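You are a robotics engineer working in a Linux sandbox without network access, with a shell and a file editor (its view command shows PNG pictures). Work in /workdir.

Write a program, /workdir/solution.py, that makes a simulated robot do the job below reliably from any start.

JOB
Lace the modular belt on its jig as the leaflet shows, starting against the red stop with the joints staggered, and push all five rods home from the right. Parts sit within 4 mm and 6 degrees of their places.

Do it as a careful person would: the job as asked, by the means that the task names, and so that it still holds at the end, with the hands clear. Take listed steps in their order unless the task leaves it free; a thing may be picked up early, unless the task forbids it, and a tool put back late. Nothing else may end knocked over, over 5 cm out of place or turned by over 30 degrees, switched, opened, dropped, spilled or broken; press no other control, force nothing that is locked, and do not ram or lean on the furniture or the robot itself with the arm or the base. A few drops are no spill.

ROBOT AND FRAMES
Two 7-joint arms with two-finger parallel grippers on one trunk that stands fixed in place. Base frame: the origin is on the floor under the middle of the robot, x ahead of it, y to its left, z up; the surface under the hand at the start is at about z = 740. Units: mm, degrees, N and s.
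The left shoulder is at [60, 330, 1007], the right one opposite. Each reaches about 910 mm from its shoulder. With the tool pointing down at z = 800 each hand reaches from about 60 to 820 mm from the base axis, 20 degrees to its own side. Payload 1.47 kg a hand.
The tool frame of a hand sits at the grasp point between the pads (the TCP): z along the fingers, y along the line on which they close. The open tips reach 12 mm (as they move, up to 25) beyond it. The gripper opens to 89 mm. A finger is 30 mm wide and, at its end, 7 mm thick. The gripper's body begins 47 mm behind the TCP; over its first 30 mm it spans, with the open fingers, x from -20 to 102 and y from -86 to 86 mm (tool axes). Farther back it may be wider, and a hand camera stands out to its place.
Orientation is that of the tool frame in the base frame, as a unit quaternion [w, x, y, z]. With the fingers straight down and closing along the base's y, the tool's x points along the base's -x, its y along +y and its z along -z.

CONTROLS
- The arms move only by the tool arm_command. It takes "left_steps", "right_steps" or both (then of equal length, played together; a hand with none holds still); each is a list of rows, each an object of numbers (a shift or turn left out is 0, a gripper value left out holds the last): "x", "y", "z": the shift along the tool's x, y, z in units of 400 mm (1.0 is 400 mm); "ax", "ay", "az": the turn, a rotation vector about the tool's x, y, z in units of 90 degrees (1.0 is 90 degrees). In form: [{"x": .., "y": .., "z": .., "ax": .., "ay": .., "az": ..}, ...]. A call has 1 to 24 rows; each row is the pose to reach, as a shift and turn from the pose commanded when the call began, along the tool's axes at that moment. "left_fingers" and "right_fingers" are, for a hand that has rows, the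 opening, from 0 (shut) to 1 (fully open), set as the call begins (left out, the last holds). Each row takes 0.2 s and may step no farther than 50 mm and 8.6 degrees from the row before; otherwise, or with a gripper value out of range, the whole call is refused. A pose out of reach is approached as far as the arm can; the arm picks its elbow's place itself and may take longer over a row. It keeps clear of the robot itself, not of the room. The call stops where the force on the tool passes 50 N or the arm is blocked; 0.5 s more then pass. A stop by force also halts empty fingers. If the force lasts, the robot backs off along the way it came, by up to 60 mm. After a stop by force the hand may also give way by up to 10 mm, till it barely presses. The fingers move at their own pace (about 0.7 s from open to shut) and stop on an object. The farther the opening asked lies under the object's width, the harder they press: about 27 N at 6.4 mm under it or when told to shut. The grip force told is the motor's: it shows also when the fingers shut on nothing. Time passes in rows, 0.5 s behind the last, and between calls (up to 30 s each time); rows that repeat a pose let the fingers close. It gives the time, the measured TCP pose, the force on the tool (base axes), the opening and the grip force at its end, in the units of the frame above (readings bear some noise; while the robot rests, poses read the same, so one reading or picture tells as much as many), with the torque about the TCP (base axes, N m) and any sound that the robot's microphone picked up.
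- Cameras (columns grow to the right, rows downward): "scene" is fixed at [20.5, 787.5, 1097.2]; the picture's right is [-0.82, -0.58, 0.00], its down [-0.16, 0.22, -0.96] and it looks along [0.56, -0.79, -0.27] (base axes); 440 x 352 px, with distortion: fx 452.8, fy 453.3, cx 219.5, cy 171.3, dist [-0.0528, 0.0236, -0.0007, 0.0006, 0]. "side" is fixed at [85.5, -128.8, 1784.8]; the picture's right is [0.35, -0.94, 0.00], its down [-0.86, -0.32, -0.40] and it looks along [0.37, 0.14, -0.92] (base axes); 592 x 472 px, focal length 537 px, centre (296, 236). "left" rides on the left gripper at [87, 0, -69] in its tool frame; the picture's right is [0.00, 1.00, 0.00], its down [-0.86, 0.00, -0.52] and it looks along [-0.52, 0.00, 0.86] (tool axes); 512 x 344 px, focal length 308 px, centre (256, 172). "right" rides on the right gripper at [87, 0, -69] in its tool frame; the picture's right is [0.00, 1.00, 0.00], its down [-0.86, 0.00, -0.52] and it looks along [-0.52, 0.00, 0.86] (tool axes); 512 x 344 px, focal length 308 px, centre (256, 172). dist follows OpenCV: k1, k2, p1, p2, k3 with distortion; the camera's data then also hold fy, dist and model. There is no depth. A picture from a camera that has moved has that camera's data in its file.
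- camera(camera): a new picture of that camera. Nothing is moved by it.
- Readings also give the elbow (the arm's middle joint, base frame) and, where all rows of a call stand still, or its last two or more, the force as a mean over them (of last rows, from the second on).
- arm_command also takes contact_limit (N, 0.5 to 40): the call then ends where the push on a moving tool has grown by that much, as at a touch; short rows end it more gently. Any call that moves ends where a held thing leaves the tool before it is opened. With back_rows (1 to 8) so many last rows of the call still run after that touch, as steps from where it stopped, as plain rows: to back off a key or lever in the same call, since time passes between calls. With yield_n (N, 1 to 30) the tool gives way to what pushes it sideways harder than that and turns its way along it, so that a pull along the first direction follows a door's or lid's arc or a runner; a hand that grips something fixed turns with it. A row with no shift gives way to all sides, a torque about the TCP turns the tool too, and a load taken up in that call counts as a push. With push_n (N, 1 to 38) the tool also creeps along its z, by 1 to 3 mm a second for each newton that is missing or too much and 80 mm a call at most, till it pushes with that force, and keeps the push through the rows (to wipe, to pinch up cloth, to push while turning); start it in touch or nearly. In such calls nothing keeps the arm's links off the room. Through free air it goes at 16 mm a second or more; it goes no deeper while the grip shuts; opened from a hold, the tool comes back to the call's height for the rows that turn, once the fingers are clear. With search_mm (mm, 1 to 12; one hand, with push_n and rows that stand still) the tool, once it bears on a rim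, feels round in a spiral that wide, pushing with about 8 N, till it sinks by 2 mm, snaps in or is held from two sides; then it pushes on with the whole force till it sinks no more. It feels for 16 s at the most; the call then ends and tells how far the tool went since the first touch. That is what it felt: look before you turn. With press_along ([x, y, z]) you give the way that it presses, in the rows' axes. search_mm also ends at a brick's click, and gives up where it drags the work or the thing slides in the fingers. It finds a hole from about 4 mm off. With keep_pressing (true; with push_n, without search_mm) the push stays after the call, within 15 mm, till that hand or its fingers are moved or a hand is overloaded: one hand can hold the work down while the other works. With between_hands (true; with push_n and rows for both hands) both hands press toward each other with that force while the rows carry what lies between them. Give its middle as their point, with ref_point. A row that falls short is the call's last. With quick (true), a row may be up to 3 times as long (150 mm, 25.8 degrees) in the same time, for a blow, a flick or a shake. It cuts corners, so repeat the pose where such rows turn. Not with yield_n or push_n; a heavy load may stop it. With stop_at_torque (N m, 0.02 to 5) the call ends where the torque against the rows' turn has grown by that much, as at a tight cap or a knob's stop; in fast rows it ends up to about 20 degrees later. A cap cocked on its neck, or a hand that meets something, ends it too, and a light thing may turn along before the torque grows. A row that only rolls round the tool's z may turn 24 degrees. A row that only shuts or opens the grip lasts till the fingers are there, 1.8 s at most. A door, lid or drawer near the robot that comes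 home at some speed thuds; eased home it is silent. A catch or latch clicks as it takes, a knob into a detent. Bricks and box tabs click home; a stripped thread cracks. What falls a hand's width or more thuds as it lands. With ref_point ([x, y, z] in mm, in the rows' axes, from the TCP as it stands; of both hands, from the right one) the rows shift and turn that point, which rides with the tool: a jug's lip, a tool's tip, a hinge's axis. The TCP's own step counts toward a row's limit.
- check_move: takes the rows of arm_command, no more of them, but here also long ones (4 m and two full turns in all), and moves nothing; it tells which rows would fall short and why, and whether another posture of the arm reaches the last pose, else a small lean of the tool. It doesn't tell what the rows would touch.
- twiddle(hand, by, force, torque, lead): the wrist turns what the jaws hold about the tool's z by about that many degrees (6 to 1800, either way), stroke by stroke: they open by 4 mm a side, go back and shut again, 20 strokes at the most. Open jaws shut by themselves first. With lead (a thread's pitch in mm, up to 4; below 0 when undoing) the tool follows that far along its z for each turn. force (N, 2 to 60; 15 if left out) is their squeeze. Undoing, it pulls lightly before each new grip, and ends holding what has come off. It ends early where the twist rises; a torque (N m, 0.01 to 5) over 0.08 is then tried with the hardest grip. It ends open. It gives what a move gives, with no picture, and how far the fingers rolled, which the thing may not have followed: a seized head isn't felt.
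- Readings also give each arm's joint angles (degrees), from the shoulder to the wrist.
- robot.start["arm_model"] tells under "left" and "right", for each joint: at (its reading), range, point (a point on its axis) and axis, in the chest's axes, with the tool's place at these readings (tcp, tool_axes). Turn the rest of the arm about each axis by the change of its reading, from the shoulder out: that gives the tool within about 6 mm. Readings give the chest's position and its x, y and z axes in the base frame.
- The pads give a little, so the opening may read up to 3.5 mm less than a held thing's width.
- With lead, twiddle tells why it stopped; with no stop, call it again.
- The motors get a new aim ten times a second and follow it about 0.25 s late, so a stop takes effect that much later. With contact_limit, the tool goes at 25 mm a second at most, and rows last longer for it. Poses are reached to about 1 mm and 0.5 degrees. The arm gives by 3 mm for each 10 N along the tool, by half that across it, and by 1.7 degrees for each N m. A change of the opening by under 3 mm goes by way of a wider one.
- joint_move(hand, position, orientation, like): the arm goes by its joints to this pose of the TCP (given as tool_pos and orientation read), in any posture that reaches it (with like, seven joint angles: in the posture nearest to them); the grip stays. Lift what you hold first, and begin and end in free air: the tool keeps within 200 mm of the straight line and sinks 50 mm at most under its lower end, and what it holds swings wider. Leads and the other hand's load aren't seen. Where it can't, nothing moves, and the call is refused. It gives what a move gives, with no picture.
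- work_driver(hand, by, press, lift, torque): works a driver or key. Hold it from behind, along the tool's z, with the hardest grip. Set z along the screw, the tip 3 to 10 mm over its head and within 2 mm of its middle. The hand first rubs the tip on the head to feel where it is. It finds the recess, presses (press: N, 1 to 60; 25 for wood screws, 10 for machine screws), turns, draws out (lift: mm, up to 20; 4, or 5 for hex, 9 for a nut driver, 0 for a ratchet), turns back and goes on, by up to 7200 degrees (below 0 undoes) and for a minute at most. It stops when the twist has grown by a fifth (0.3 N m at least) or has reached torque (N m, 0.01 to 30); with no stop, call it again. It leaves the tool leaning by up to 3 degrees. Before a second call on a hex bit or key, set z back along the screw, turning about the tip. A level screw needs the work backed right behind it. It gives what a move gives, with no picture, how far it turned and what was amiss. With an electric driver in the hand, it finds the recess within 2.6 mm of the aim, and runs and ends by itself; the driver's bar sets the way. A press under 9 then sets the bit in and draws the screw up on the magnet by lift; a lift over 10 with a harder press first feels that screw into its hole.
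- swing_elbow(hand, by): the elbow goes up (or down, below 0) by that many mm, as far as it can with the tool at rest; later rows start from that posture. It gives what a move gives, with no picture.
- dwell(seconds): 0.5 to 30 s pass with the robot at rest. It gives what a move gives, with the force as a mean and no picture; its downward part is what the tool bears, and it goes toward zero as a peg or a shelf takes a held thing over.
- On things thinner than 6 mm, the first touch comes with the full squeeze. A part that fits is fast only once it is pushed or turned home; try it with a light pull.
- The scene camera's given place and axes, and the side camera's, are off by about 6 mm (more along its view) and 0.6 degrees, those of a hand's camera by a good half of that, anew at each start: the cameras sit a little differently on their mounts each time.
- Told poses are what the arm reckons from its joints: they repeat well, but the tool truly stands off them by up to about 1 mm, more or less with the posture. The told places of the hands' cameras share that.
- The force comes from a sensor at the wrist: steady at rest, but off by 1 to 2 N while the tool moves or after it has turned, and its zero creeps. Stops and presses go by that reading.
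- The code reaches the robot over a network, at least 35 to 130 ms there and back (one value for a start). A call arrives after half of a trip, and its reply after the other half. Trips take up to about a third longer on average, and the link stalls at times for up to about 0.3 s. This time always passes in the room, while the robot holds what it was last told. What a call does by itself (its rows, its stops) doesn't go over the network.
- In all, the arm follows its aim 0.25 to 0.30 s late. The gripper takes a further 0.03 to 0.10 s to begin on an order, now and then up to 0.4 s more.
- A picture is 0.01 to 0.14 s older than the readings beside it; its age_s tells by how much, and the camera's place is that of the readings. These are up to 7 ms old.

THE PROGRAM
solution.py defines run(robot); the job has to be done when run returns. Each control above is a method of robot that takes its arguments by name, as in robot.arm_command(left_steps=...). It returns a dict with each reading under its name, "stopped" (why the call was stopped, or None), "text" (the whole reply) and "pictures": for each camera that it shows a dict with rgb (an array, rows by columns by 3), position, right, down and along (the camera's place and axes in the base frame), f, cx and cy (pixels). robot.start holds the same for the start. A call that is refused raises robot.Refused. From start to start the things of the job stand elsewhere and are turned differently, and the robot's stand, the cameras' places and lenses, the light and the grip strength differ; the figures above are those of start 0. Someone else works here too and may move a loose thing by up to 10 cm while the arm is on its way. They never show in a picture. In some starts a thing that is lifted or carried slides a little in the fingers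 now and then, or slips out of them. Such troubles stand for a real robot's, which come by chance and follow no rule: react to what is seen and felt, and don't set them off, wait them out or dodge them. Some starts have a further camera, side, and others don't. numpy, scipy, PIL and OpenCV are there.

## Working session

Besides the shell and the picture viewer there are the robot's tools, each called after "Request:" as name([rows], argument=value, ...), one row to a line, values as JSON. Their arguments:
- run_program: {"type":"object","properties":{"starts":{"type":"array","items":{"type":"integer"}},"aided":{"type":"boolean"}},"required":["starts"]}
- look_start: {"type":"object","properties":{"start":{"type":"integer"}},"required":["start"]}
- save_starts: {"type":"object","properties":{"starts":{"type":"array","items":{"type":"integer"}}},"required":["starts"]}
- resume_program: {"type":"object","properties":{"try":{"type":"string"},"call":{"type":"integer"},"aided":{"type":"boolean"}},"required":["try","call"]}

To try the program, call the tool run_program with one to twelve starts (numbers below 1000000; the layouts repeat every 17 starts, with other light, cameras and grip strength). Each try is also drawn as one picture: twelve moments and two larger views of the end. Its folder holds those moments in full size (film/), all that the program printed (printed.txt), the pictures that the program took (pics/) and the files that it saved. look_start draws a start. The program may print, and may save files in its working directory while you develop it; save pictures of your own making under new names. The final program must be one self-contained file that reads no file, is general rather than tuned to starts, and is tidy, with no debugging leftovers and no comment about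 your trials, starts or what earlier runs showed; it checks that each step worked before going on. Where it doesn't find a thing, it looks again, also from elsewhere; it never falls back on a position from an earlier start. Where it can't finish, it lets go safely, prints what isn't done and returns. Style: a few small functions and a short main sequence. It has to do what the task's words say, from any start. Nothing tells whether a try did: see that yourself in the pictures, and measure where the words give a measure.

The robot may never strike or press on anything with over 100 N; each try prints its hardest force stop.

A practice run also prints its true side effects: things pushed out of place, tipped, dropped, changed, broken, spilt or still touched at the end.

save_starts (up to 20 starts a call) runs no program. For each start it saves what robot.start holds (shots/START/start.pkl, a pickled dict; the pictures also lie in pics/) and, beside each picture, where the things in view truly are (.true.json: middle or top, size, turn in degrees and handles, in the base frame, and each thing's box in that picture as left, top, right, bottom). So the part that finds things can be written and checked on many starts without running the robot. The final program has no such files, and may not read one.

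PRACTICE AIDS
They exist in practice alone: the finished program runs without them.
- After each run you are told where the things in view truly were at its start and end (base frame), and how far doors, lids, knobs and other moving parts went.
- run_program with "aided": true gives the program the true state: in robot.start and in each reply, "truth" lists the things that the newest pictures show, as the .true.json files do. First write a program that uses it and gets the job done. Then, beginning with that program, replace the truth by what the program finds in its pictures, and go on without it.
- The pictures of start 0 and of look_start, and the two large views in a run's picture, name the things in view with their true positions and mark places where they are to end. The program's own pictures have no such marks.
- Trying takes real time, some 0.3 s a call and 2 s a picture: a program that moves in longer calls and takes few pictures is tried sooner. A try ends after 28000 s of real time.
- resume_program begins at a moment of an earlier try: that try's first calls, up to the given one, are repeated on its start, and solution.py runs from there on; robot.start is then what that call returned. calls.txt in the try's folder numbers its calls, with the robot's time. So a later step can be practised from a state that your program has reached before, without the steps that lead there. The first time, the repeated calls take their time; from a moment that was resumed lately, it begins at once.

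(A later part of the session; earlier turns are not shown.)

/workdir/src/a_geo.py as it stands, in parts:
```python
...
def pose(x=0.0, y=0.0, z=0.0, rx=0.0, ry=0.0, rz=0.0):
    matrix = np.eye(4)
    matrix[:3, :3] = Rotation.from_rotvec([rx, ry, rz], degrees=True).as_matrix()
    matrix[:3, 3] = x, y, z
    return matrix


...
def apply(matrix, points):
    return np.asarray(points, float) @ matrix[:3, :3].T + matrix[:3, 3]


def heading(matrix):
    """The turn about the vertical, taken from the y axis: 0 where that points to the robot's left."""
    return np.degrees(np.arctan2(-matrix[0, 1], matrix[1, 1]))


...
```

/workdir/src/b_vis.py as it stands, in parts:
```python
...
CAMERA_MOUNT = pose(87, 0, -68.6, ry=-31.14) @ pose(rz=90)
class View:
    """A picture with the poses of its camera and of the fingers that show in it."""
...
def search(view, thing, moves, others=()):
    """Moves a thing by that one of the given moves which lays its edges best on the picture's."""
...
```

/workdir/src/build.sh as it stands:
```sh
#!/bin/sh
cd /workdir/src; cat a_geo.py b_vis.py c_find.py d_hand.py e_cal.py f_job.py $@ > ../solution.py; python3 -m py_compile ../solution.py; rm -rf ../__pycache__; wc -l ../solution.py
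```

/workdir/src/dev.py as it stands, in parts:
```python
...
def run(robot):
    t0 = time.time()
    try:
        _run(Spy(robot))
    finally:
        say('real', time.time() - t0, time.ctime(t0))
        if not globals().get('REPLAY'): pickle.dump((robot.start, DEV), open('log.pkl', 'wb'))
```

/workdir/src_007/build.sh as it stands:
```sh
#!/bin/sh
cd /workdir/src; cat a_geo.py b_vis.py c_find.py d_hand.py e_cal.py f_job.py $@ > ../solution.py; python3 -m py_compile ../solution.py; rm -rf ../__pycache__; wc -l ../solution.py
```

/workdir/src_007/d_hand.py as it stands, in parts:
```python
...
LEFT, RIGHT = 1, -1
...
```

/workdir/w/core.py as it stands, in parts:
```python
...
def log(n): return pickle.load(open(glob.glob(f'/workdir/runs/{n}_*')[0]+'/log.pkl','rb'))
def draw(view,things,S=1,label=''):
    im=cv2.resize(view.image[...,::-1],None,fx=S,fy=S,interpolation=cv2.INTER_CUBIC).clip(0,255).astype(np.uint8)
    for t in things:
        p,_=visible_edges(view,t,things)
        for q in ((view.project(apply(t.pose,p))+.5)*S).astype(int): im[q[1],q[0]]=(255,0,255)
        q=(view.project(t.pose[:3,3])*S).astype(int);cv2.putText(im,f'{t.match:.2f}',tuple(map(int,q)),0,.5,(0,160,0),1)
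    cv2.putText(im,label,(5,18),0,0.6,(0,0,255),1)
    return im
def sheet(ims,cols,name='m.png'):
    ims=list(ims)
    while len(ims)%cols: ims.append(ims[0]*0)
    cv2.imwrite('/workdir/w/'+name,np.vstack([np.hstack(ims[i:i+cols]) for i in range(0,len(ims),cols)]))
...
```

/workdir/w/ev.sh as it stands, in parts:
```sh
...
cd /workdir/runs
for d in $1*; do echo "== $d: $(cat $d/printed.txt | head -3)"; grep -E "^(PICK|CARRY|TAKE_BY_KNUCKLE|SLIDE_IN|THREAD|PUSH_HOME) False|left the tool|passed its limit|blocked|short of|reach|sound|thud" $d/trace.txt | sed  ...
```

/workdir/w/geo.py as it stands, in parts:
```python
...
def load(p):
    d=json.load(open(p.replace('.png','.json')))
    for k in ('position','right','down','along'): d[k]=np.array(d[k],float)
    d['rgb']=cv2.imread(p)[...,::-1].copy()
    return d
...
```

View /workdir/w/m.png

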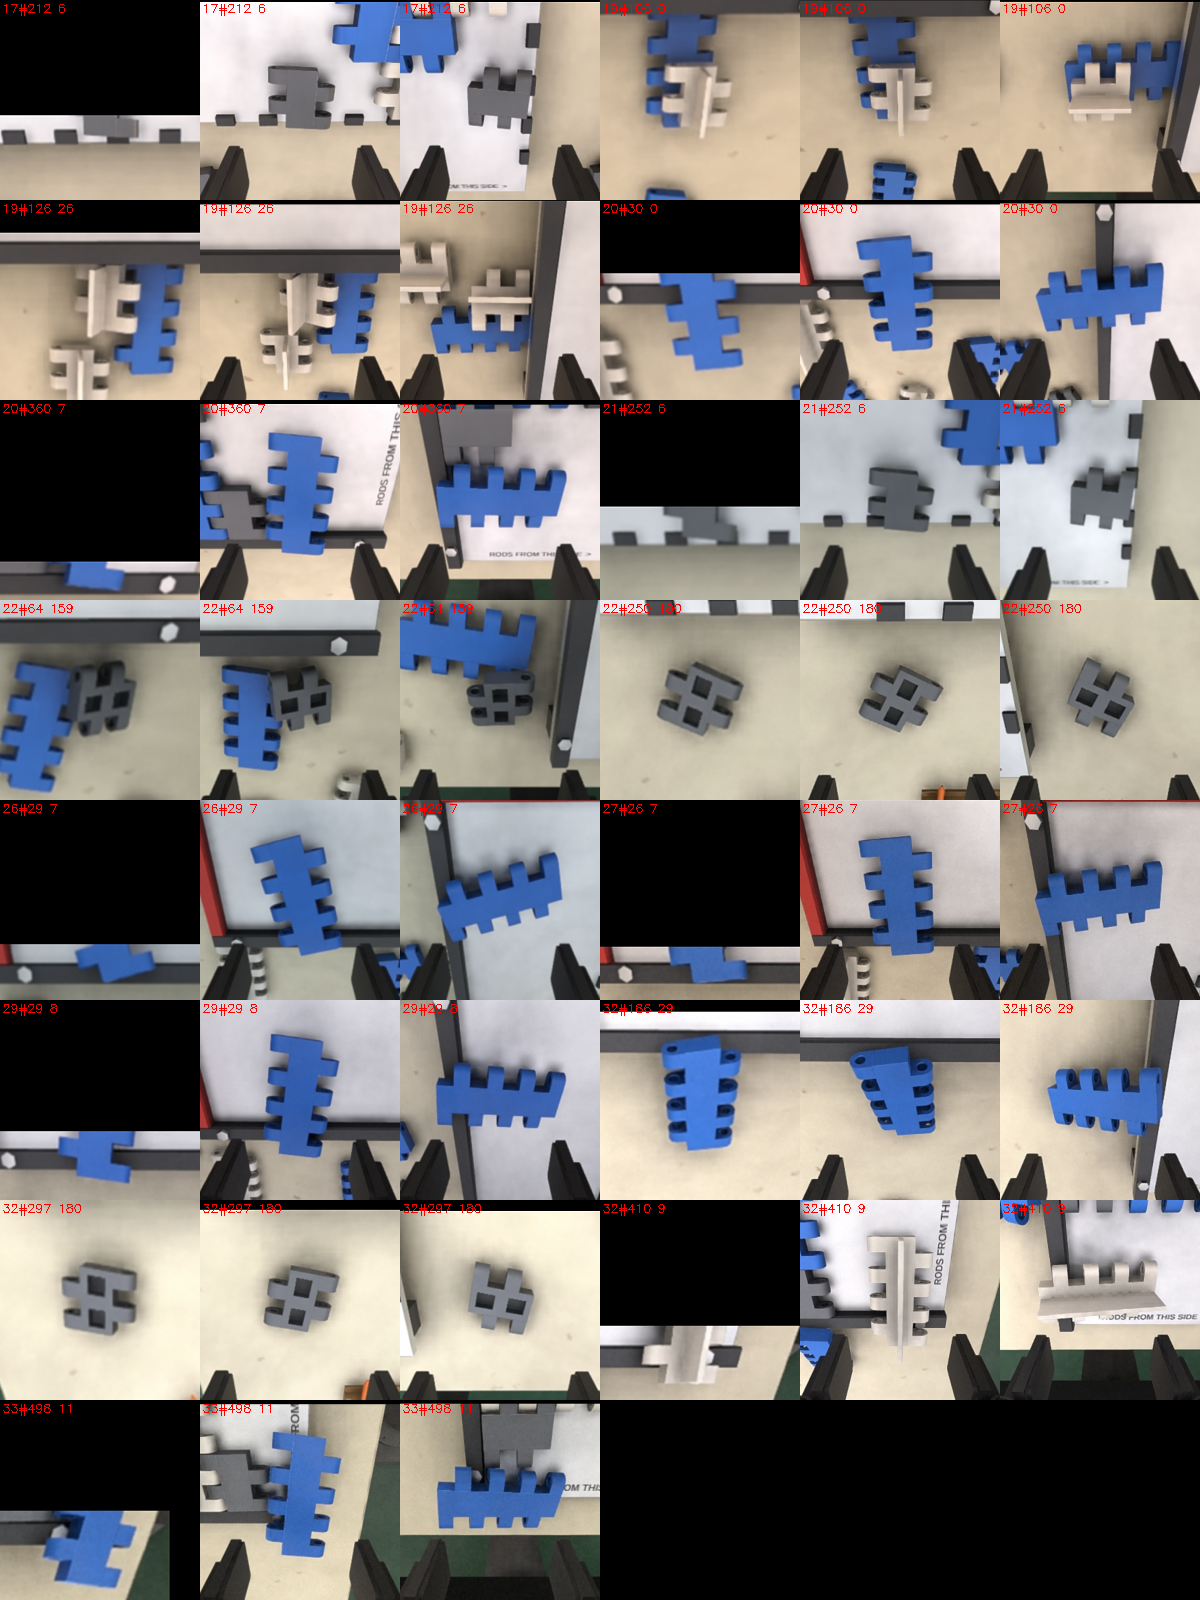

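```bash
cd /workdir/runs; for s in 17 21 22 24 32 33; do echo == $s; grep -E "LANDED hinge|(PICK|THREAD|PUSH_HOME).* rod|APPROACH right rod|approach camera right|passed its" 008_start$s/trace.txt | sed 's/approach camera right/cam/; s/\.[0-9][0-9]*\([] ]\)/\1/g; s/  */ /g; s/APPROACH right rod/A/; s/THREAD True.*/TH/; s/THREAD False.*/THF/; s/PUSH_HOME True.*/OK\n/; s/hinge rod//; s/m0.00//; s/rod //' | cut -c1-80| tr '\n' ' ' | sed 's/OK /OK\n/g'; echo; done
```

```text
== 17
 #147 cam  #149 cam A [ -49 -371 -13. 0. 0. 0]  PICK True [ -49 -369 -12 0 0. -0] m0.91 LANDED  [ -45 -162 -25] yaw -176 tilt 89 [737.0, 751] THF  #161 cam A [ -49 -225 -13. 0. 0. 0]  PICK True [ -45 -231 -25 -0 -0 -0] m0.95 TH OK
  #202 cam  #225 cam  #245 cam 
== 21
 #178 cam  #181 cam  #184 cam A [ -51 -370 -13. 0. 0. 0]  PICK True [ -51 -368. -12 0 0. 0] m0.88 LANDED  [ -34 -290 -11] yaw 4 tilt 90 [751.0, 763] THF  #197 cam  #200 cam A [ -12 -370 -13. 0. 0. 0]  PICK True [ -12 -368 -12 0 0. 0] m0.87 TH OK
  #241 cam  #264 cam  #283 cam  #304 cam  #309 cam  #314 cam  #320 cam  #326 cam  #332 cam  #338 cam  #344 cam 
== 22
 #79 cam  #81 cam  #185 cam A [ -52 -370 -13. 0. 0. 0]  PICK True [ -52 -368 -12. 0 -0. -0] m0.95 LANDED  [ -51 -275 -8 ] yaw 16 tilt 91 [753.0, 766] THF  #197 cam  #199 cam A [ -13 -370 -13. 0. 0. 0]  PICK True [ -14 -368 -12 0 -0. -0] m0.88 TH OK
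  #240 cam  #263 cam  #285 cam A [ -91 -371 -13. 0. 0. -0]  PICK True [ -92 -368 -12 -0 0. -0] m0.95 LANDED  [ -88 -277 -7] yaw -9 tilt 89 [752.0, 769] LANDED  [ -48 -275 -11] yaw 11 tilt 89 [749.0, 766] THF  #297 cam  #299 cam A [-131 -370 -13. 0. 0. 0]  PICK True [-132. -368 -12 0 0 -0] m0.97 TH OK
  #320 cam  #325 cam  #330 cam  #332 cam  #339 cam  #345 cam  #351 cam  #358 cam  #364 cam 
== 24
 #144 cam  #146 cam A [ -51 -370 -13. 0. 0. 0]  PICK True [ -52 -368 -12 0 0. -0] m0.86 LANDED  [ -93 -301 -11] yaw 0 tilt 90 [751.0, 763] LANDED  [ -70 -240 -13] yaw -16 tilt 80 [735.0, 775] THF  #158 cam  #160 cam A [ -12 -371 -13. 0. 0. 0]  PICK True [ -13 -368 -12 -0 -0. -0. ] m0.84 TH OK
  #212 cam  #224 cam  #226 cam  #248 cam A [ -68 -316 -13. 0. 0. 3]  PICK False [ -72 -308 -2 -9 -0 -1] m0.76  #254 cam  #256 cam A [ -93 -370 -13. 0. 0. 0]  PICK True [ -93 -368 -12 -0 -0. -0] m0.84 TH OK
  #272 cam  #330 cam A [-132 -370 -13. 0. 0. 0]  PICK True [-132 -368 -12 0 0. 0] m0.86 LANDED  [-123 -202 -16] yaw -145 tilt 82 [736.0, 769] THF  #343 cam  #346 cam A [-172 -370 -13. 0. 0. 0]  PICK True [-172 -368 -12 0 0. -0] m0.87 TH OK
  #403 cam  #408 cam  #415 cam  #421 cam  #427 cam  #433 cam  #439 cam  #445 cam 
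== 32
 #136 cam  #138 cam A [ -50 -371 -13. 0. 0. 0 ]  PICK True [ -51 -368 -12 0 0. -0] m0.94 LANDED  [ -31 -236 -14] yaw -171 tilt 81 [736.0, 772] THF  #150 cam  #152 cam  #154 cam  #157 cam  #159 cam A [ -90 -370 -13. 0. 0. 0 ]  PICK True [ -91 -368 -12 0 0. -0] m0.92 TH OK
  #246 cam  #268 cam  #270 cam A [-130 -369 -13. 0. 0. 0]  PICK True [-131 -367 -12 -0 -0. -0] m0.95 TH OK
  #287 cam  #309 cam  #337 cam  #365 cam A [-171 -370 -13. 0. 0. 0]  PICK True [-172 -368 -12 0 0. -0] m0.96 LANDED  [-147 -231 -14] yaw -142 tilt 81 [736.0, 771] THF  #377 cam  #379 cam  #381 cam A [-144 -305 -13. 0. 0. 3 ]  PICK True [-146 -299 -5 -8 -0 0 ] m0.91 TH OK
  #406 carry 625 l [409.6, 4.3, 814] F [0.5, 2.8, 1] o 3 stops so far: 1, the har  #423 cam  #428 cam  #433 cam  #439 cam  #445 cam  #451 cam  #458 cam  #464 cam 
== 33
 #141 cam  #143 cam A [ -51 -371 -13. 0. 0. 0]  PICK True [ -51 -368 -12 -0 0. -0] m0.91 LANDED  [ -46 -210 -14] yaw -143 tilt 81 [736.0, 771] THF  #155 cam  #157 cam A [ -13 -370 -13. 0. 0. -0]  PICK True [ -13 -368 -12 -0 0. -0] m0.93 TH OK
  #198 cam  #220 cam  #222 cam A [ -45 -282 -13. 0. 0. 2]  PICK True [ -47 -276 -5 -9 -0 -0] m0.96 LANDED  [ -72 -168 -25] yaw -176 tilt 89 [737.0, 751] THF  #234 cam  #236 cam A [ -76 -232 -13. 0. 0. 1]  PICK True [ -73 -239 -26 -0 -0. 0] m0.94 TH OK
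  #252 cam  #318 cam A [-131 -370 -13. 0. 0. -0]  PICK True [-131 -368 -12 -0 -0. -0] m0.94 TH OK
  #421 cam  #423 cam A [-171 -370 -13. 0. 0. 0]  PICK True [-171 -369 -14 0 -0. -0] m0.88 LANDED  [-171 -300 -12] yaw 180 tilt 90 [751.0, 763] THF  #434 cam A [-171 -370 -13. 0. 0. -0]  PICK True [-171 -368 -13 -0 -0. -0] m0.96 TH OK
  #450 cam  #462 cam  #464 cam  #513 cam  #519 cam  #525 cam  #531 cam  #537 cam  #543 cam  #549 cam  #555 cam 
```

```bash
cd /workdir/w; cat > r1.py <<'E'
from core import *
import re
def views_of(run,nums):
    d=glob.glob(f'/workdir/runs/{run}')[0];st,L=pickle.load(open(d+'/log.pkl','rb'));cal={}
    for l in open(d+'/trace.txt'):
        if l.startswith('CAL'):
            a,b=[np.array(x.split(),float) for x in re.findall(r'\[(.*?)\]',l)];cal[l.split()[1]]=inv(pose(*a)),CAMERA_MOUNT@pose(*b)
    out=[]
    for n in nums:
        k,a,r=L[n-1];h=a['camera'];i=n-2
        while L[i][0]=='camera' or not(h+'_steps' in L[i][1] or L[i][1].get('hand')==h): i-=1
        q=L[i][2];w,x,y,z=q[h+'_orientation']
        v=View(r['pictures'][h],cal[h][0]@pose(*q[h+'_tool_pos'],*Rotation.from_quat([x,y,z,w]).as_rotvec(degrees=True)),q[h+'_opening'],cal[h][1])
        v.truth=[dict(t,where=apply(cal[h][0],t['centre'])-[0,0,1.2]) for t in r.get('truth',[])];v.name=f'{run[-2:]}#{n}';out.append(v)
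    return out
if __name__=='__main__':
    V=[]
    for s,n in ((21,(197,309)),(22,(197,297,325)),(24,(158,248,343,403)),(32,(150,377,381)),(33,(155,222)),(17,(161,))): V+=views_of(f'008_start{s}',n)
    pickle.dump(V,open('rodv.pkl','wb'))
    sheet([draw(v,[],.8,v.name) for v in V],4)
E
python3 r1.py
```

```text
(no output)
```

View /workdir/w/m.png

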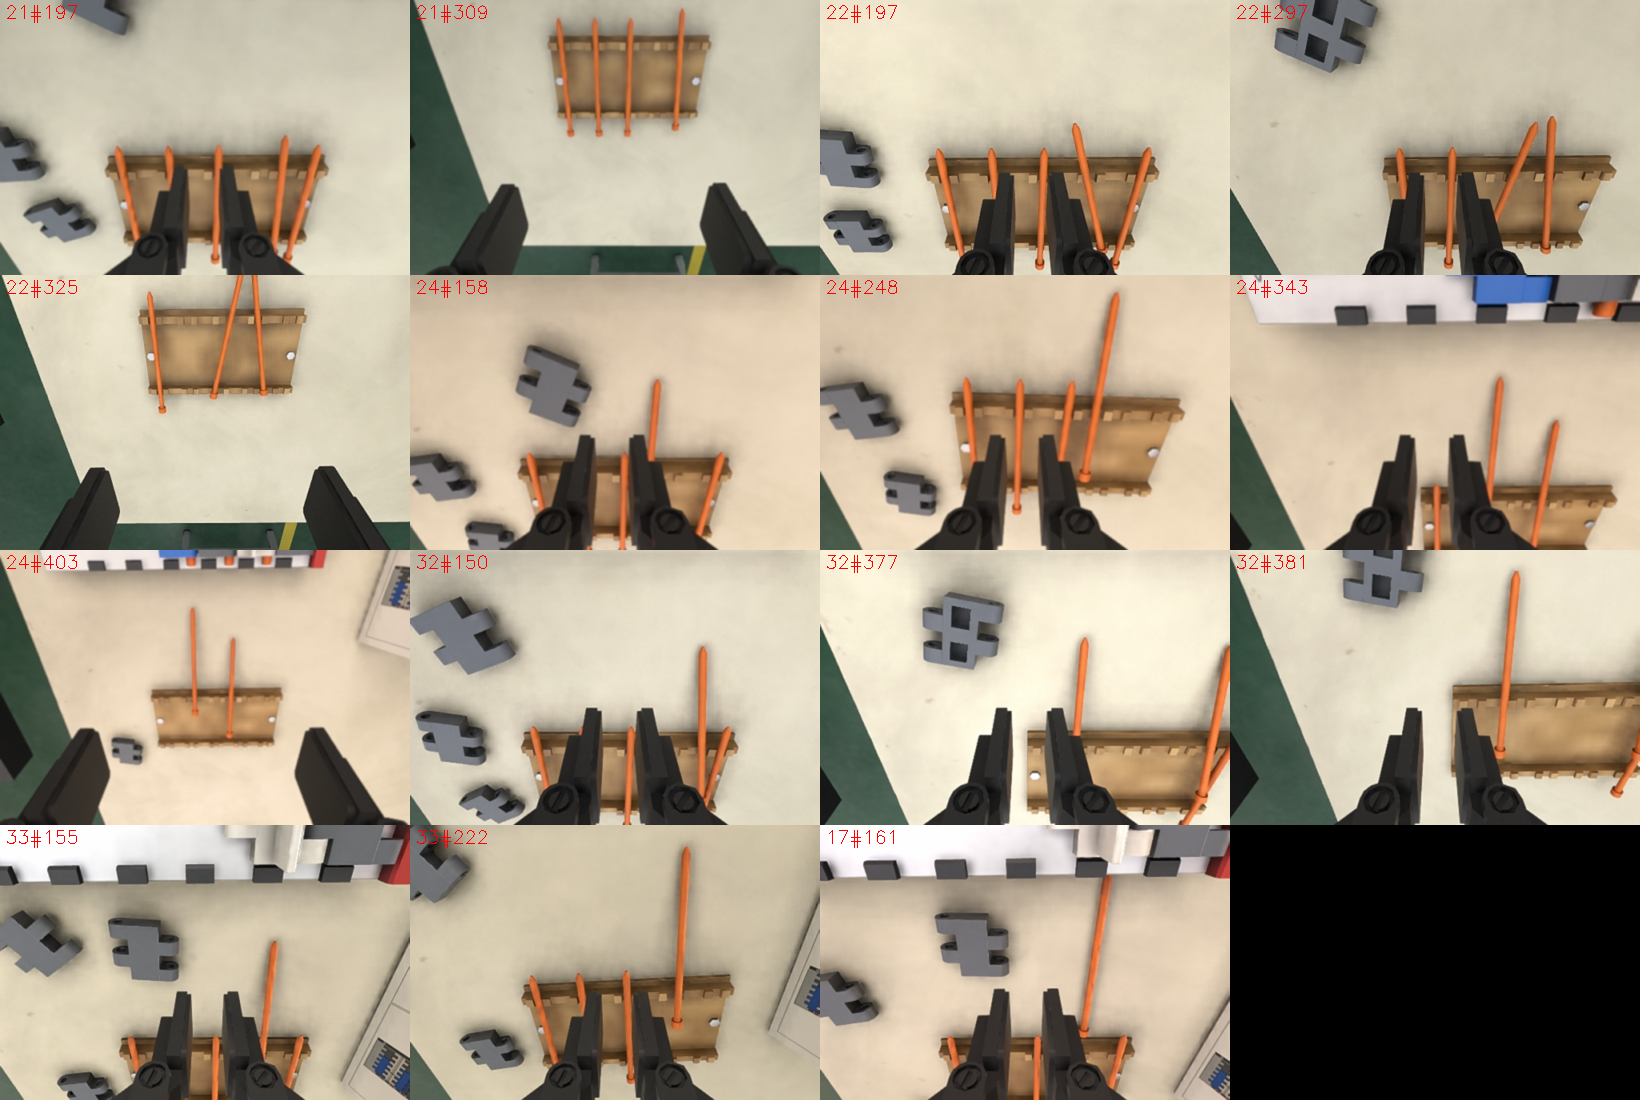

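```bash
cd /workdir/w; cat > sl.py <<'E'
from core import *
import sys
def tool(r,h):
    w,x,y,z=r[h+'_orientation'];return pose(*r[h+'_tool_pos'],*Rotation.from_quat([x,y,z,w]).as_rotvec(degrees=True))
for d in sorted(glob.glob(f'/workdir/runs/{sys.argv[1]}*')):
    st,L=pickle.load(open(d+'/log.pkl','rb'));n=0;out=[];idx=None
    for l in open(d+'/trace.txt'):
        if l.startswith('  #') and 'camera' not in l:
            n=int(l.split()[0][1:]);h={'l':'left','r':'right'}[l.split()[3]];r=L[n-1][2]
            if idx is not None and l.split()[1] in('carry',) :
                t=r['truth'][idx];p=apply(inv(tool(r,h)),t['centre']);yw=t['yaw']-heading(tool(r,h))
                if 'left the tool' in l: out.append(f'#{n} {t["name"]} LEFT');idx=None
                elif r[h+'_opening']>o+3: idx=None
                elif norm(p-p0)>2 or abs(t['tilt']-t0)>1.5 or (abs((yw-y0+90)%180-90)>1.6 and 'rod' not in t['name']): out.append(f"#{n} {t['name']} {(p-p0).round(1)} tilt {t['tilt']} yaw {(yw-y0+90)%180-90:.0f}");p0=p;t0=t['tilt'];y0=yw
        if l.startswith('PICK True'):
            T=tool(r,h);idx=min(range(len(r['truth'])),key=lambda i:norm(apply(inv(T),r['truth'][i]['centre'])-[0,0,15]));t=r['truth'][idx];p0=apply(inv(T),t['centre']);t0=t['tilt'];y0=t['yaw']-heading(T);o=r[h+'_opening']
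            if norm(p0)>30: idx=None
        if l.startswith('CARRY'): idx=None
    print(d[-12:],out)
E
python3 sl.py 00[678]
```

```text
s/006_start1 ['#253 long belt module LEFT']
s/006_start2 ['#75 short flight module [ 0.9  0.7 -0.7] tilt 2 yaw 0', '#136 long belt module LEFT', '#233 long belt module [ 0.1  0.3 -0.9] tilt 5 yaw 1', '#355 long belt module [ 0.6  1.3 -0.4] tilt 5 yaw 1']
s/007_start1 []
/007_start10 []
/007_start11 []
/007_start13 ['#91 long flight module LEFT']
/007_start14 []
s/007_start3 []
s/007_start4 []
s/007_start5 []
s/007_start6 ['#206 short belt module [ 0.2 -1.2 -0.9] tilt 6 yaw 0', '#362 long belt module LEFT']
s/007_start7 ['#70 short flight module [ 0.7  1.1 -0.4] tilt 8 yaw 0', '#364 long belt module [-0.  -0.1  2. ] tilt 2 yaw 0']
s/007_start8 []
s/007_start9 []
/008_start17 []
/008_start18 []
/008_start19 ['#124 short flight module LEFT']
/008_start20 ['#194 long flight module [ 0.8 -0.4 -1. ] tilt 5 yaw -0', '#271 short belt module LEFT']
/008_start21 ['#205 hinge rod [ 0.3 -0.5 36.3] tilt 90 yaw 0', '#206 hinge rod [-147.    33.3   -1.7] tilt 90 yaw 0']
/008_start22 ['#149 long flight module [-0.1 -0.   3.2] tilt 0 yaw 0']
/008_start24 ['#370 long flight module LEFT']
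/008_start26 []
/008_start27 []
/008_start29 []
/008_start32 ['#45 short belt module [-0.6 -3.  26.5] tilt 0 yaw -2', '#202 long belt module [-0.8  0.3 -1.8] tilt 3 yaw -0', '#348 long belt module [-0.5  0.5 -1.7] tilt 4 yaw 0', '#387 hinge rod [-0.3  0.6 -0.3] tilt 89 yaw -33']
/008_start33 ['#228 hinge rod [ 0.5 -0.1  0.3] tilt 91 yaw -37']
```

```bash
cd /workdir/runs; grep -n -A8 "#403 " 008_start32/trace.txt | cut -c1-130; for s in 10 3 5; do grep -B5 -A3 -E "thread .*stopped" 007_start$s/trace.txt | grep -v CARRY| cut -c1-100; done; python3 - <<'E'
import glob,re,numpy as np,collections
for key in ('APPROACH','PICK True','TAKE_BY_KNUCKLE True','SEE_IN_HAND'):
    D=collections.defaultdict(list)
    for f in glob.glob('007*/trace.txt'):
        for l in open(f):
            if l.startswith(key): D[re.search(r'((long|short) \w+|rod)',l).group(1)].append(float(l.split(' m')[-1]))
    print(key,{k:np.percentile(v,[0,10,50]).round(2).tolist() for k,v in D.items()})
E
```

```text
723:  #403 carry 620.0 l [555.4, 300.3, 814.1] F [0.1, -0.1, -0.7] o 52.0
724-  #404 carry 622.5 l [406.4, 26.8, 812.8] F [-0.2, -0.1, -0.7] o 52.0
725-  #405 carry 623.6 l [407.1, 2.4, 809.6] F [-0.1, -0.4, -0.1] o 66.0
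726-  #406 carry 625.1 l [409.6, 4.3, 814.2] F [0.5, 2.8, 1.8] o 3.9 stops so far: 1, the hardest at 50 N stopped in row 2 (left h
727-DROPPED at [-230.14   46.11   45.  ] fraction 0.93
728-  #407 carry 626.1 l [409.5, 4.3, 814.2] F [0.4, 2.9, 1.9] o 3.9 stops so far: 1, the hardest at 50 N
729-  #408 let_go 627.1 l [409.2, 4.3, 814.3] F [0.0, 2.7, 2.0] o 3.9 stops so far: 1, the hardest at 50 N stopped in row 2 (left 
730-  #409 let_go 628.5 l [409.1, 2.1, 814.4] F [0.1, 0.2, 0.0] o 12.0 stops so far: 1, the hardest at 50 N
731-  #410 let_go 629.5 l [410.0, 2.1, 846.8] F [0.0, -0.1, -0.2] o 12.0 stops so far: 1, the hardest at 50 N
  #382 carry 617.6 r [440.3, -173.7, 810.0] F [0.2, 0.0, -0.1] o 5.5
  #383 see_in_hand camera right
    track jig [-0.4   0.33 -0.1   0.    0.    0.  ] m0.71 True
SEE_IN_HAND None rod [-197.1  -221.82   21.39    0.05    0.     -0.09] m0.86
  #384 thread 619.8 r [440.5, -164.7, 794.2] F [0.1, -1.7, -0.3] o 5.5 stopped in row 7 (right hand)
  #385 thread 623.1 r [440.4, -119.8, 797.0] F [-0.2, 0.1, -0.2] o 5.5
  #386 thread 624.3 r [440.4, -119.9, 797.0] F [-0.3, 0.0, 0.2] o 18.1
THREAD True rod [-196.99 -168.02    8.39    0.05    0.     -0.09] m0.86
  #377 carry 604.6 r [441.5, -173.2, 809.9] F [-0.2, -0.1, 0.1] o 5.6
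  #378 see_in_hand camera right
    track jig [-0.09  0.08  0.01  0.    0.    0.  ] m0.69 True
SEE_IN_HAND None rod [-196.75 -221.62   21.84   -0.24   -0.     -0.4 ] m0.92
  #379 thread 606.9 r [441.9, -164.9, 795.2] F [0.3, -1.8, -0.3] o 5.6 stopped in row 7 (right hand)
  #380 thread 610.3 r [441.0, -119.2, 797.3] F [0.4, 0.0, -0.2] o 5.6
  #381 thread 611.5 r [441.0, -119.2, 797.3] F [0.5, -0.1, 0.1] o 18.0
THREAD True rod [-197.11 -167.65    9.33   -0.32    0.08   -0.24] m0.92
  #254 carry 401.0 r [516.2, -174.1, 810.0] F [0.3, 0.0, 0.0] o 5.5
  #255 see_in_hand camera right
    track jig [-0.48  0.58  0.2   0.    0.    0.  ] m0.70 True
SEE_IN_HAND None rod [-120.74 -221.86   21.82   -0.27    0.     -0.36] m0.88
  #256 thread 404.7 r [515.7, -126.8, 795.8] F [-0.5, -0.4, 1.5] o 6.0 stopped in row 15 (right hand
  #257 thread 406.1 r [515.7, -126.8, 795.8] F [-0.1, 0.2, 0.6] o 17.9
THREAD True rod [-120.93 -174.5     7.43   -0.11    0.     -0.2 ] m0.88
  #258 push_home 407.5 r [515.7, -227.2, 795.9] F [-0.3, 0.1, 0.1] o 17.9
APPROACH {'long belt': [0.97, 0.97, 0.98], 'short belt': [0.97, 0.97, 0.98], 'short flight': [0.82, 0.85, 0.88], 'long flight': [0.87, 0.88, 0.91], 'rod': [0.0, 0.0, 0.0]}
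PICK True {'long belt': [0.81, 0.95, 0.98], 'short belt': [0.9, 0.95, 0.98], 'short flight': [0.8, 0.81, 0.84], 'long flight': [0.81, 0.84, 0.88], 'rod': [0.84, 0.87, 0.91]}
TAKE_BY_KNUCKLE True {'long belt': [0.8, 0.85, 0.9], 'short belt': [0.79, 0.84, 0.92], 'short flight': [0.71, 0.75, 0.81], 'long flight': [0.7, 0.76, 0.81]}
SEE_IN_HAND {'long belt': [0.81, 0.9, 0.95], 'short belt': [0.74, 0.78, 0.84], 'short flight': [0.43, 0.79, 0.86], 'long flight': [0.79, 0.84, 0.86], 'rod': [0.71, 0.84, 0.92]}
```

```bash
cd /workdir && ls && cat build.sh && wc -l src/* && cat src/a_geo.py src/b_vis.py
```

```text
pics
runs
shots
solution.py
src
src_007
start0
wcat: build.sh: No such file or directory
```

```bash
cd /workdir && cat src/c_find.py src/d_hand.py
```

```text
# ---------------------------------------------------------------- finding things

FLAT = (5, 5, 0.7, 0, 0, 5)


def blobs(view, mask, z):
    """The pose (y toward the thinner end), length and width of each patch of a mask on the plane at z."""
    for contour in cv2.findContours(mask.astype(np.uint8), cv2.RETR_EXTERNAL, cv2.CHAIN_APPROX_NONE)[0]:
        if len(contour) > 60:
            points = view.on_plane(contour[:, 0].astype(float), z)
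            middle, sides, angle = cv2.minAreaRect(points[:, :2].astype(np.float32))
            where = pose(*middle, z, rz=angle + 90 * (sides[0] > sides[1]))
            across, along, _ = apply(inv(where), points).T
            back, front = (np.ptp(across[along * end > max(sides) / 2 - 9]) for end in (-1, 1))
            yield where @ pose(rz=180 * (front > back)), max(sides), min(sides)


def find_jig(view):
    """The jig, known by the red stop at its far end, or None."""
    red, green, blue = view.image.transpose(2, 0, 1) + 8
    jigs = []
    for z in range(-3, 22, 4):
        for middle, length, width in blobs(view, (red > 1.8 * green) & (green < 1.4 * blue), z):
            if 115 < length < 190 and width < 35:
                jig = Thing("jig", forward(middle) @ pose(-4, 4, -9))
                search(view, jig, [pose(x, y, rz=turn) for x in (-2, 0, 2) for y in range(-20, 21, 2)
                                   for turn in range(-2, 3)])
                fit([view], jig, (5, 5, 5, 0.5, 0.5, 2), 6)
                jigs.append(jig)
    return max((jig for jig in jigs if jig.match > 0.62), key=lambda jig: jig.match, default=None)


def plan_view(view, z, middle, radius):
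    """The edge field of the plane at z from above, at 2 mm a pixel."""
    span = np.arange(-radius, radius, 1.0)
    points = np.stack([*np.meshgrid(middle[0] + span, middle[1] + span), np.full((len(span),) * 2, z)], -1)
    pixels = view.project(points)
    clear = np.ones(view.image.shape[:2], np.uint8)
    for solid in view.fingers.shape.solids:
        outline = view.project(apply(view.fingers.pose, solid.reshape(-1, 3)))
        cv2.fillConvexPoly(clear, cv2.convexHull(outline.astype(np.int32)), 0)
    clear = cv2.remap(cv2.erode(clear, np.ones((7, 7))), pixels.astype(np.float32), None, cv2.INTER_NEAREST)
    return halved(edge_field(view.colours(pixels), 0.7) * (clear * view.inside(pixels)))


def halved(field):
    return (field[::2, ::2] + field[1::2, ::2] + field[::2, 1::2] + field[1::2, 1::2]) / 4


@functools.cache
def outline_template(size, turn):
    """The edge field of a module's top face, as plan_view() would show it."""
    image = np.zeros((472, 472, 3), np.float32)
    for solid in SHAPES[size + " belt"].solids:
        corners = (apply(pose(59, 59, rz=turn), solid.reshape(-1, 3))[:, :2] * 4).astype(np.int32)
        cv2.fillConvexPoly(image, cv2.convexHull(corners), (12, 12, 12))
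    field = halved(edge_field(cv2.resize(image, (118, 118), interpolation=cv2.INTER_AREA), 0.3))
    return field / abs(field).sum()


def module_guesses(field, size):
    """Places (x, y, turn) in a plan view that look like a module's outline, the best first."""
    turns = range(-90, 90, 4)
    scores = np.array([fftconvolve(field, outline_template(size, turn).conj(), "same").real for turn in turns])
    best = scores.max(0)
    rows, columns = np.nonzero((best > 0.08) & (best == cv2.dilate(best, np.ones((9, 9)))))
    peaks = sorted(zip(rows, columns), key=lambda peak: -best[peak])[:40]
    return [(2 * column + 0.5, 2 * row + 0.5, turns[scores[:, row, column].argmax()]) for row, column in peaks]


def module_kind(view, where, size, others):
    """The kind of module that the colour at this place stands for, or None."""
    half = half_length(size) - 5
    points = apply(where, [(x, y, THICKNESS) for x in (-8, 8) for y in np.linspace(-half, half, 8)])
    pixels, distances = view.project(points), norm(points - view.camera[:3, 3], axis=1)
    pixels = pixels[view.inside(pixels) & (view.cast(pixels, [view.fingers, *others])[0] > distances)]
    if len(pixels) < 8:
        return None
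    red, green, blue = view.colours(pixels[None])[0].T + 5
    is_blue, is_bright = blue > 1.8 * red, green > 0.68 * np.percentile(view.image[..., 1], 80)
    is_plain = ~is_blue & (red < 1.4 * blue)
    if np.mean(is_plain & is_bright) > 0.6:
        return size + " flight"
    return size + " belt" if np.mean(is_blue if size == "long" else is_plain & ~is_bright) > 0.8 else None


def footprint(thing, margin=0.0):
    """The corners of a box around a thing, at its mean height."""
    low, high = thing.shape.points.min(0) - margin, thing.shape.points.max(0) + margin
    corners = (low[0], low[1]), (high[0], low[1]), (high[0], high[1]), (low[0], high[1])
    return apply(thing.pose, [(x, y, (low[2] + high[2]) / 2) for x, y in corners])


def overlap(a, b, margin=-10):
    outlines = [footprint(thing, 0 if thing.kind == "rod" else margin)[:, :2].astype(np.float32) for thing in (a, b)]
    return cv2.intersectConvexConvex(*outlines)[0] > 0


def best_fit(view, kind, guesses, spread, others=()):
    """A thing of this kind, fitted from that guess at its pose which ends up matching best."""
    return max((Thing(kind, guess) for guess in guesses), key=lambda thing: fit([view], thing, spread, 3, others))


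def find_modules(view, z, middle, radius, others=()):
    """The modules that lie flat at height z within radius of middle."""
    field, guesses = plan_view(view, z + THICKNESS, middle, radius), []
    for size in ("long", "short"):
        for x, y, turn in module_guesses(field, size):
            where = pose(middle[0] - radius + x, middle[1] - radius + y, z, rz=turn)
            kind = module_kind(view, where, size, others)
            if kind and not any(other.match > 0.8 and overlap(Thing(kind, where), other) for other in guesses):
                guesses.append(best_fit(view, kind, [where], FLAT, others))
    found = []
    for module in sorted(guesses, key=lambda m: (0.6 - m.match) * half_length(m.kind)):
        if module.match > 0.68 and not any(overlap(module, other) for other in found):
            found.append(module)
    return [module for module in found if view.shows(footprint(module))]


def orange(colours):
    red, green, blue = np.moveaxis(colours, -1, 0) + 8
    return (red > 1.6 * green) & (green > 1.25 * blue)


def rod_ends(view):
    """Head and tip of each loose rod that shows in its whole length, as if it lay at the rack's height."""
    red = view.image[..., 0]
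    mask = orange(view.image) & (red > 0.6 * np.percentile(red, 80))
    for middle, length, width in blobs(view, mask, RACK_HEIGHT - PLATE_HEIGHT):
        ends = apply(middle, [(0, -length / 2, 0), (0, length / 2, 0)])
        if 115 < length < 210 and width < 20 and view.shows(ends + unit(ends - ends[::-1]) * 2):
            yield ends


def rod_between(head, tip):
    x, y, z = unit(tip - head)
    middle = pose(*(head + tip) / 2, rz=np.degrees(np.arctan2(-x, y))) @ pose(rx=np.degrees(np.arcsin(z)))
    return middle @ pose(y=(ROD_HEAD - ROD_LENGTH) / 2)


def find_rods(view):
    return [Thing("rod", rod_between(*ends)) for ends in rod_ends(view)]


def fit_rod(views, rod):
    """Sets right the heights of the ends of a rod from the first view, by the second; returns the match."""
    first, second = views
    pixels = first.project(min(rod_ends(first), key=lambda ends: apart(rod_between(*ends), rod.pose)))
    heights = np.array(list(itertools.product(range(-28, 28, 3), repeat=2)))
    search(second, rod, [inv(rod.pose) @ rod_between(*first.on_plane(pixels, z[:, None])) for z in heights])
    return fit(views, rod, (3, 5, 3, 3, 0, 3), 4)


# ---------------------------------------------------------------- the hands

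LEFT, RIGHT = 1, -1
WIDE_OPEN = 89.0
ELBOW_UP = [0, 0, 0, 120, 0, 60, -90]
CLEAR_HEIGHT = 75.0  # of the TCP; the finger tips then pass over the flights
WORK_SPACE = pose(620, 0, TABLE_Z + PLATE_HEIGHT)  # stands in for the jig's frame while the jig is sought


def tool_pose(where, turn, opening):
    """The tool pointing down, with the middle of its finger tips at the given pose."""
    return where @ pose(z=tip_reach(opening), rz=turn) @ pose(ry=180)


def nearest_on_path(path, point):
    places = []
    for start, end in zip(path, path[1:]):
        change, offset = coordinates(inv(start) @ end), coordinates(inv(start) @ point)
        places.append(start @ pose(*change * np.clip(offset @ change / (change @ change + 1e-9), 0, 1)))
    return min(places, key=lambda place: norm(coordinates(inv(place) @ point)))


class Hand:
    def __init__(self, robot, side):
        self.robot, self.side, self.name = robot, side, "left" if side == LEFT else "right"
        self.mount, self.view = CAMERA_MOUNT, None
        self.base = inv(WORK_SPACE)  # the base frame, as this hand's camera finds it from the jig
        self.read(robot.start)
        self.aim = self.told  # the commanded pose, from which the robot counts the next rows

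    @property
    def pose(self):
        return self.base @ self.told

    def read(self, reply):
        w, x, y, z = reply[self.name + "_orientation"]
        self.told = pose(*reply[self.name + "_tool_pos"], *Rotation.from_quat([x, y, z, w]).as_rotvec(degrees=True))
        self.opening, self.joints = reply[self.name + "_opening"], reply[self.name + "_joint angles"]

    def command(self, rows, **options):
        """Sends poses in the base frame as one call; returns whether it ran to its end."""
        steps = [coordinates(inv(self.aim) @ row) / [400, 400, 400, 90, 90, 90] for row in rows]
        options[self.name + "_steps"] = [dict(zip(("x", "y", "z", "ax", "ay", "az"), map(float, s))) for s in steps]
        reply = self.robot.arm_command(**options)
        self.read(reply)
        aim = nearest_on_path([self.aim, *rows], self.told) if reply["stopped"] else rows[-1]
        miss = coordinates(inv(aim) @ self.told)
        astray = norm(miss) > 7 + options.get("contact_limit", 0)
        self.aim = self.told if astray else aim @ pose(*miss.clip(-1, 1) * [0.2, 0.2, 0.2, 0.05, 0.05, 0.05])
        return not (astray or reply["stopped"])

    def move(self, *targets, step=40, **options):
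        """Goes through the targets in straight lines, step mm a row; returns whether nothing stopped it."""
        rows = [self.aim]
        for target in targets:
            change = coordinates(inv(self.base @ rows[-1]) @ target)
            count = int(max(norm(change[:3]) / step, norm(change[3:]) / 8.3)) + 1
            if norm(change) > step / 8 or target is targets[-1]:
                rows += [rows[-1] @ pose(*change * (k + 1) / count) for k in range(count)]
        rows.append(rows[-1])
        return all(self.command(rows[i:i + 24], **options) for i in range(1, len(rows), 24))

    def feel(self, *targets, step=5, force=5):
        """Goes slowly through the targets till it touches something; returns how far it is from the last."""
        self.move(*targets, step=step, contact_limit=force)
        return apart(self.pose, targets[-1])

    def turn_of(self, tool):
        """The heading of a tool pose, counted within the range of this wrist."""
        return ((heading(tool) * self.side + 30) % 360 - 30) * self.side

    def travel(self, target, opening=None, height=CLEAR_HEIGHT, via=()):
        """Goes up, across by way of some (x, y) and down to the target, rolling the wrist on its way."""
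        up, over = (at_height(end, max(height, end[2, 3])) for end in (self.pose, target))
        corners = [np.r_[corner, height] for corner in via] or [(up + over)[:3, 3] / 2]
        lengths = np.cumsum(norm(np.diff([up[:3, 3], *corners, over[:3, 3]], axis=0), axis=1) + 1)
        turns = np.interp(lengths, (0, lengths[-1]), (self.turn_of(up), self.turn_of(over)))
        between = [pose(*corner, rz=turn) @ pose(ry=180) for corner, turn in zip(corners, turns)]
        return self.move(up, *between, over, target, **self.fingers(opening))

    def fingers(self, opening):
        return {} if opening is None else {self.name + "_fingers": opening / WIDE_OPEN}

    def grip(self, opening):
        self.command([self.aim] * 2, **self.fingers(opening))

    def holds(self, width):
        return abs(self.opening - width) < 3

    def park(self):
        rest = tool_pose(pose(-120, 290 * self.side, 150), 90 * self.side, WIDE_OPEN)
        if apart(self.pose, rest) > 60:
            self.travel(rest)
        if abs(self.joints[2]) > 45:
            self.unwind()

    def unwind(self):
        """Brings the elbow back over the shoulder, with the tool ending where it is."""
        x, y, z, w = Rotation.from_matrix(self.aim[:3, :3]).as_quat().tolist()
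        with contextlib.suppress(self.robot.Refused):
            self.read(self.robot.joint_move(hand=self.name, position=self.aim[:3, 3].tolist(),
                                            orientation=[w, x, y, z], like=ELBOW_UP))

    def look(self):
        picture = self.robot.camera(camera=self.name)["pictures"][self.name]
        self.view = View(picture, self.pose, self.opening, self.mount)
        return self.view
```

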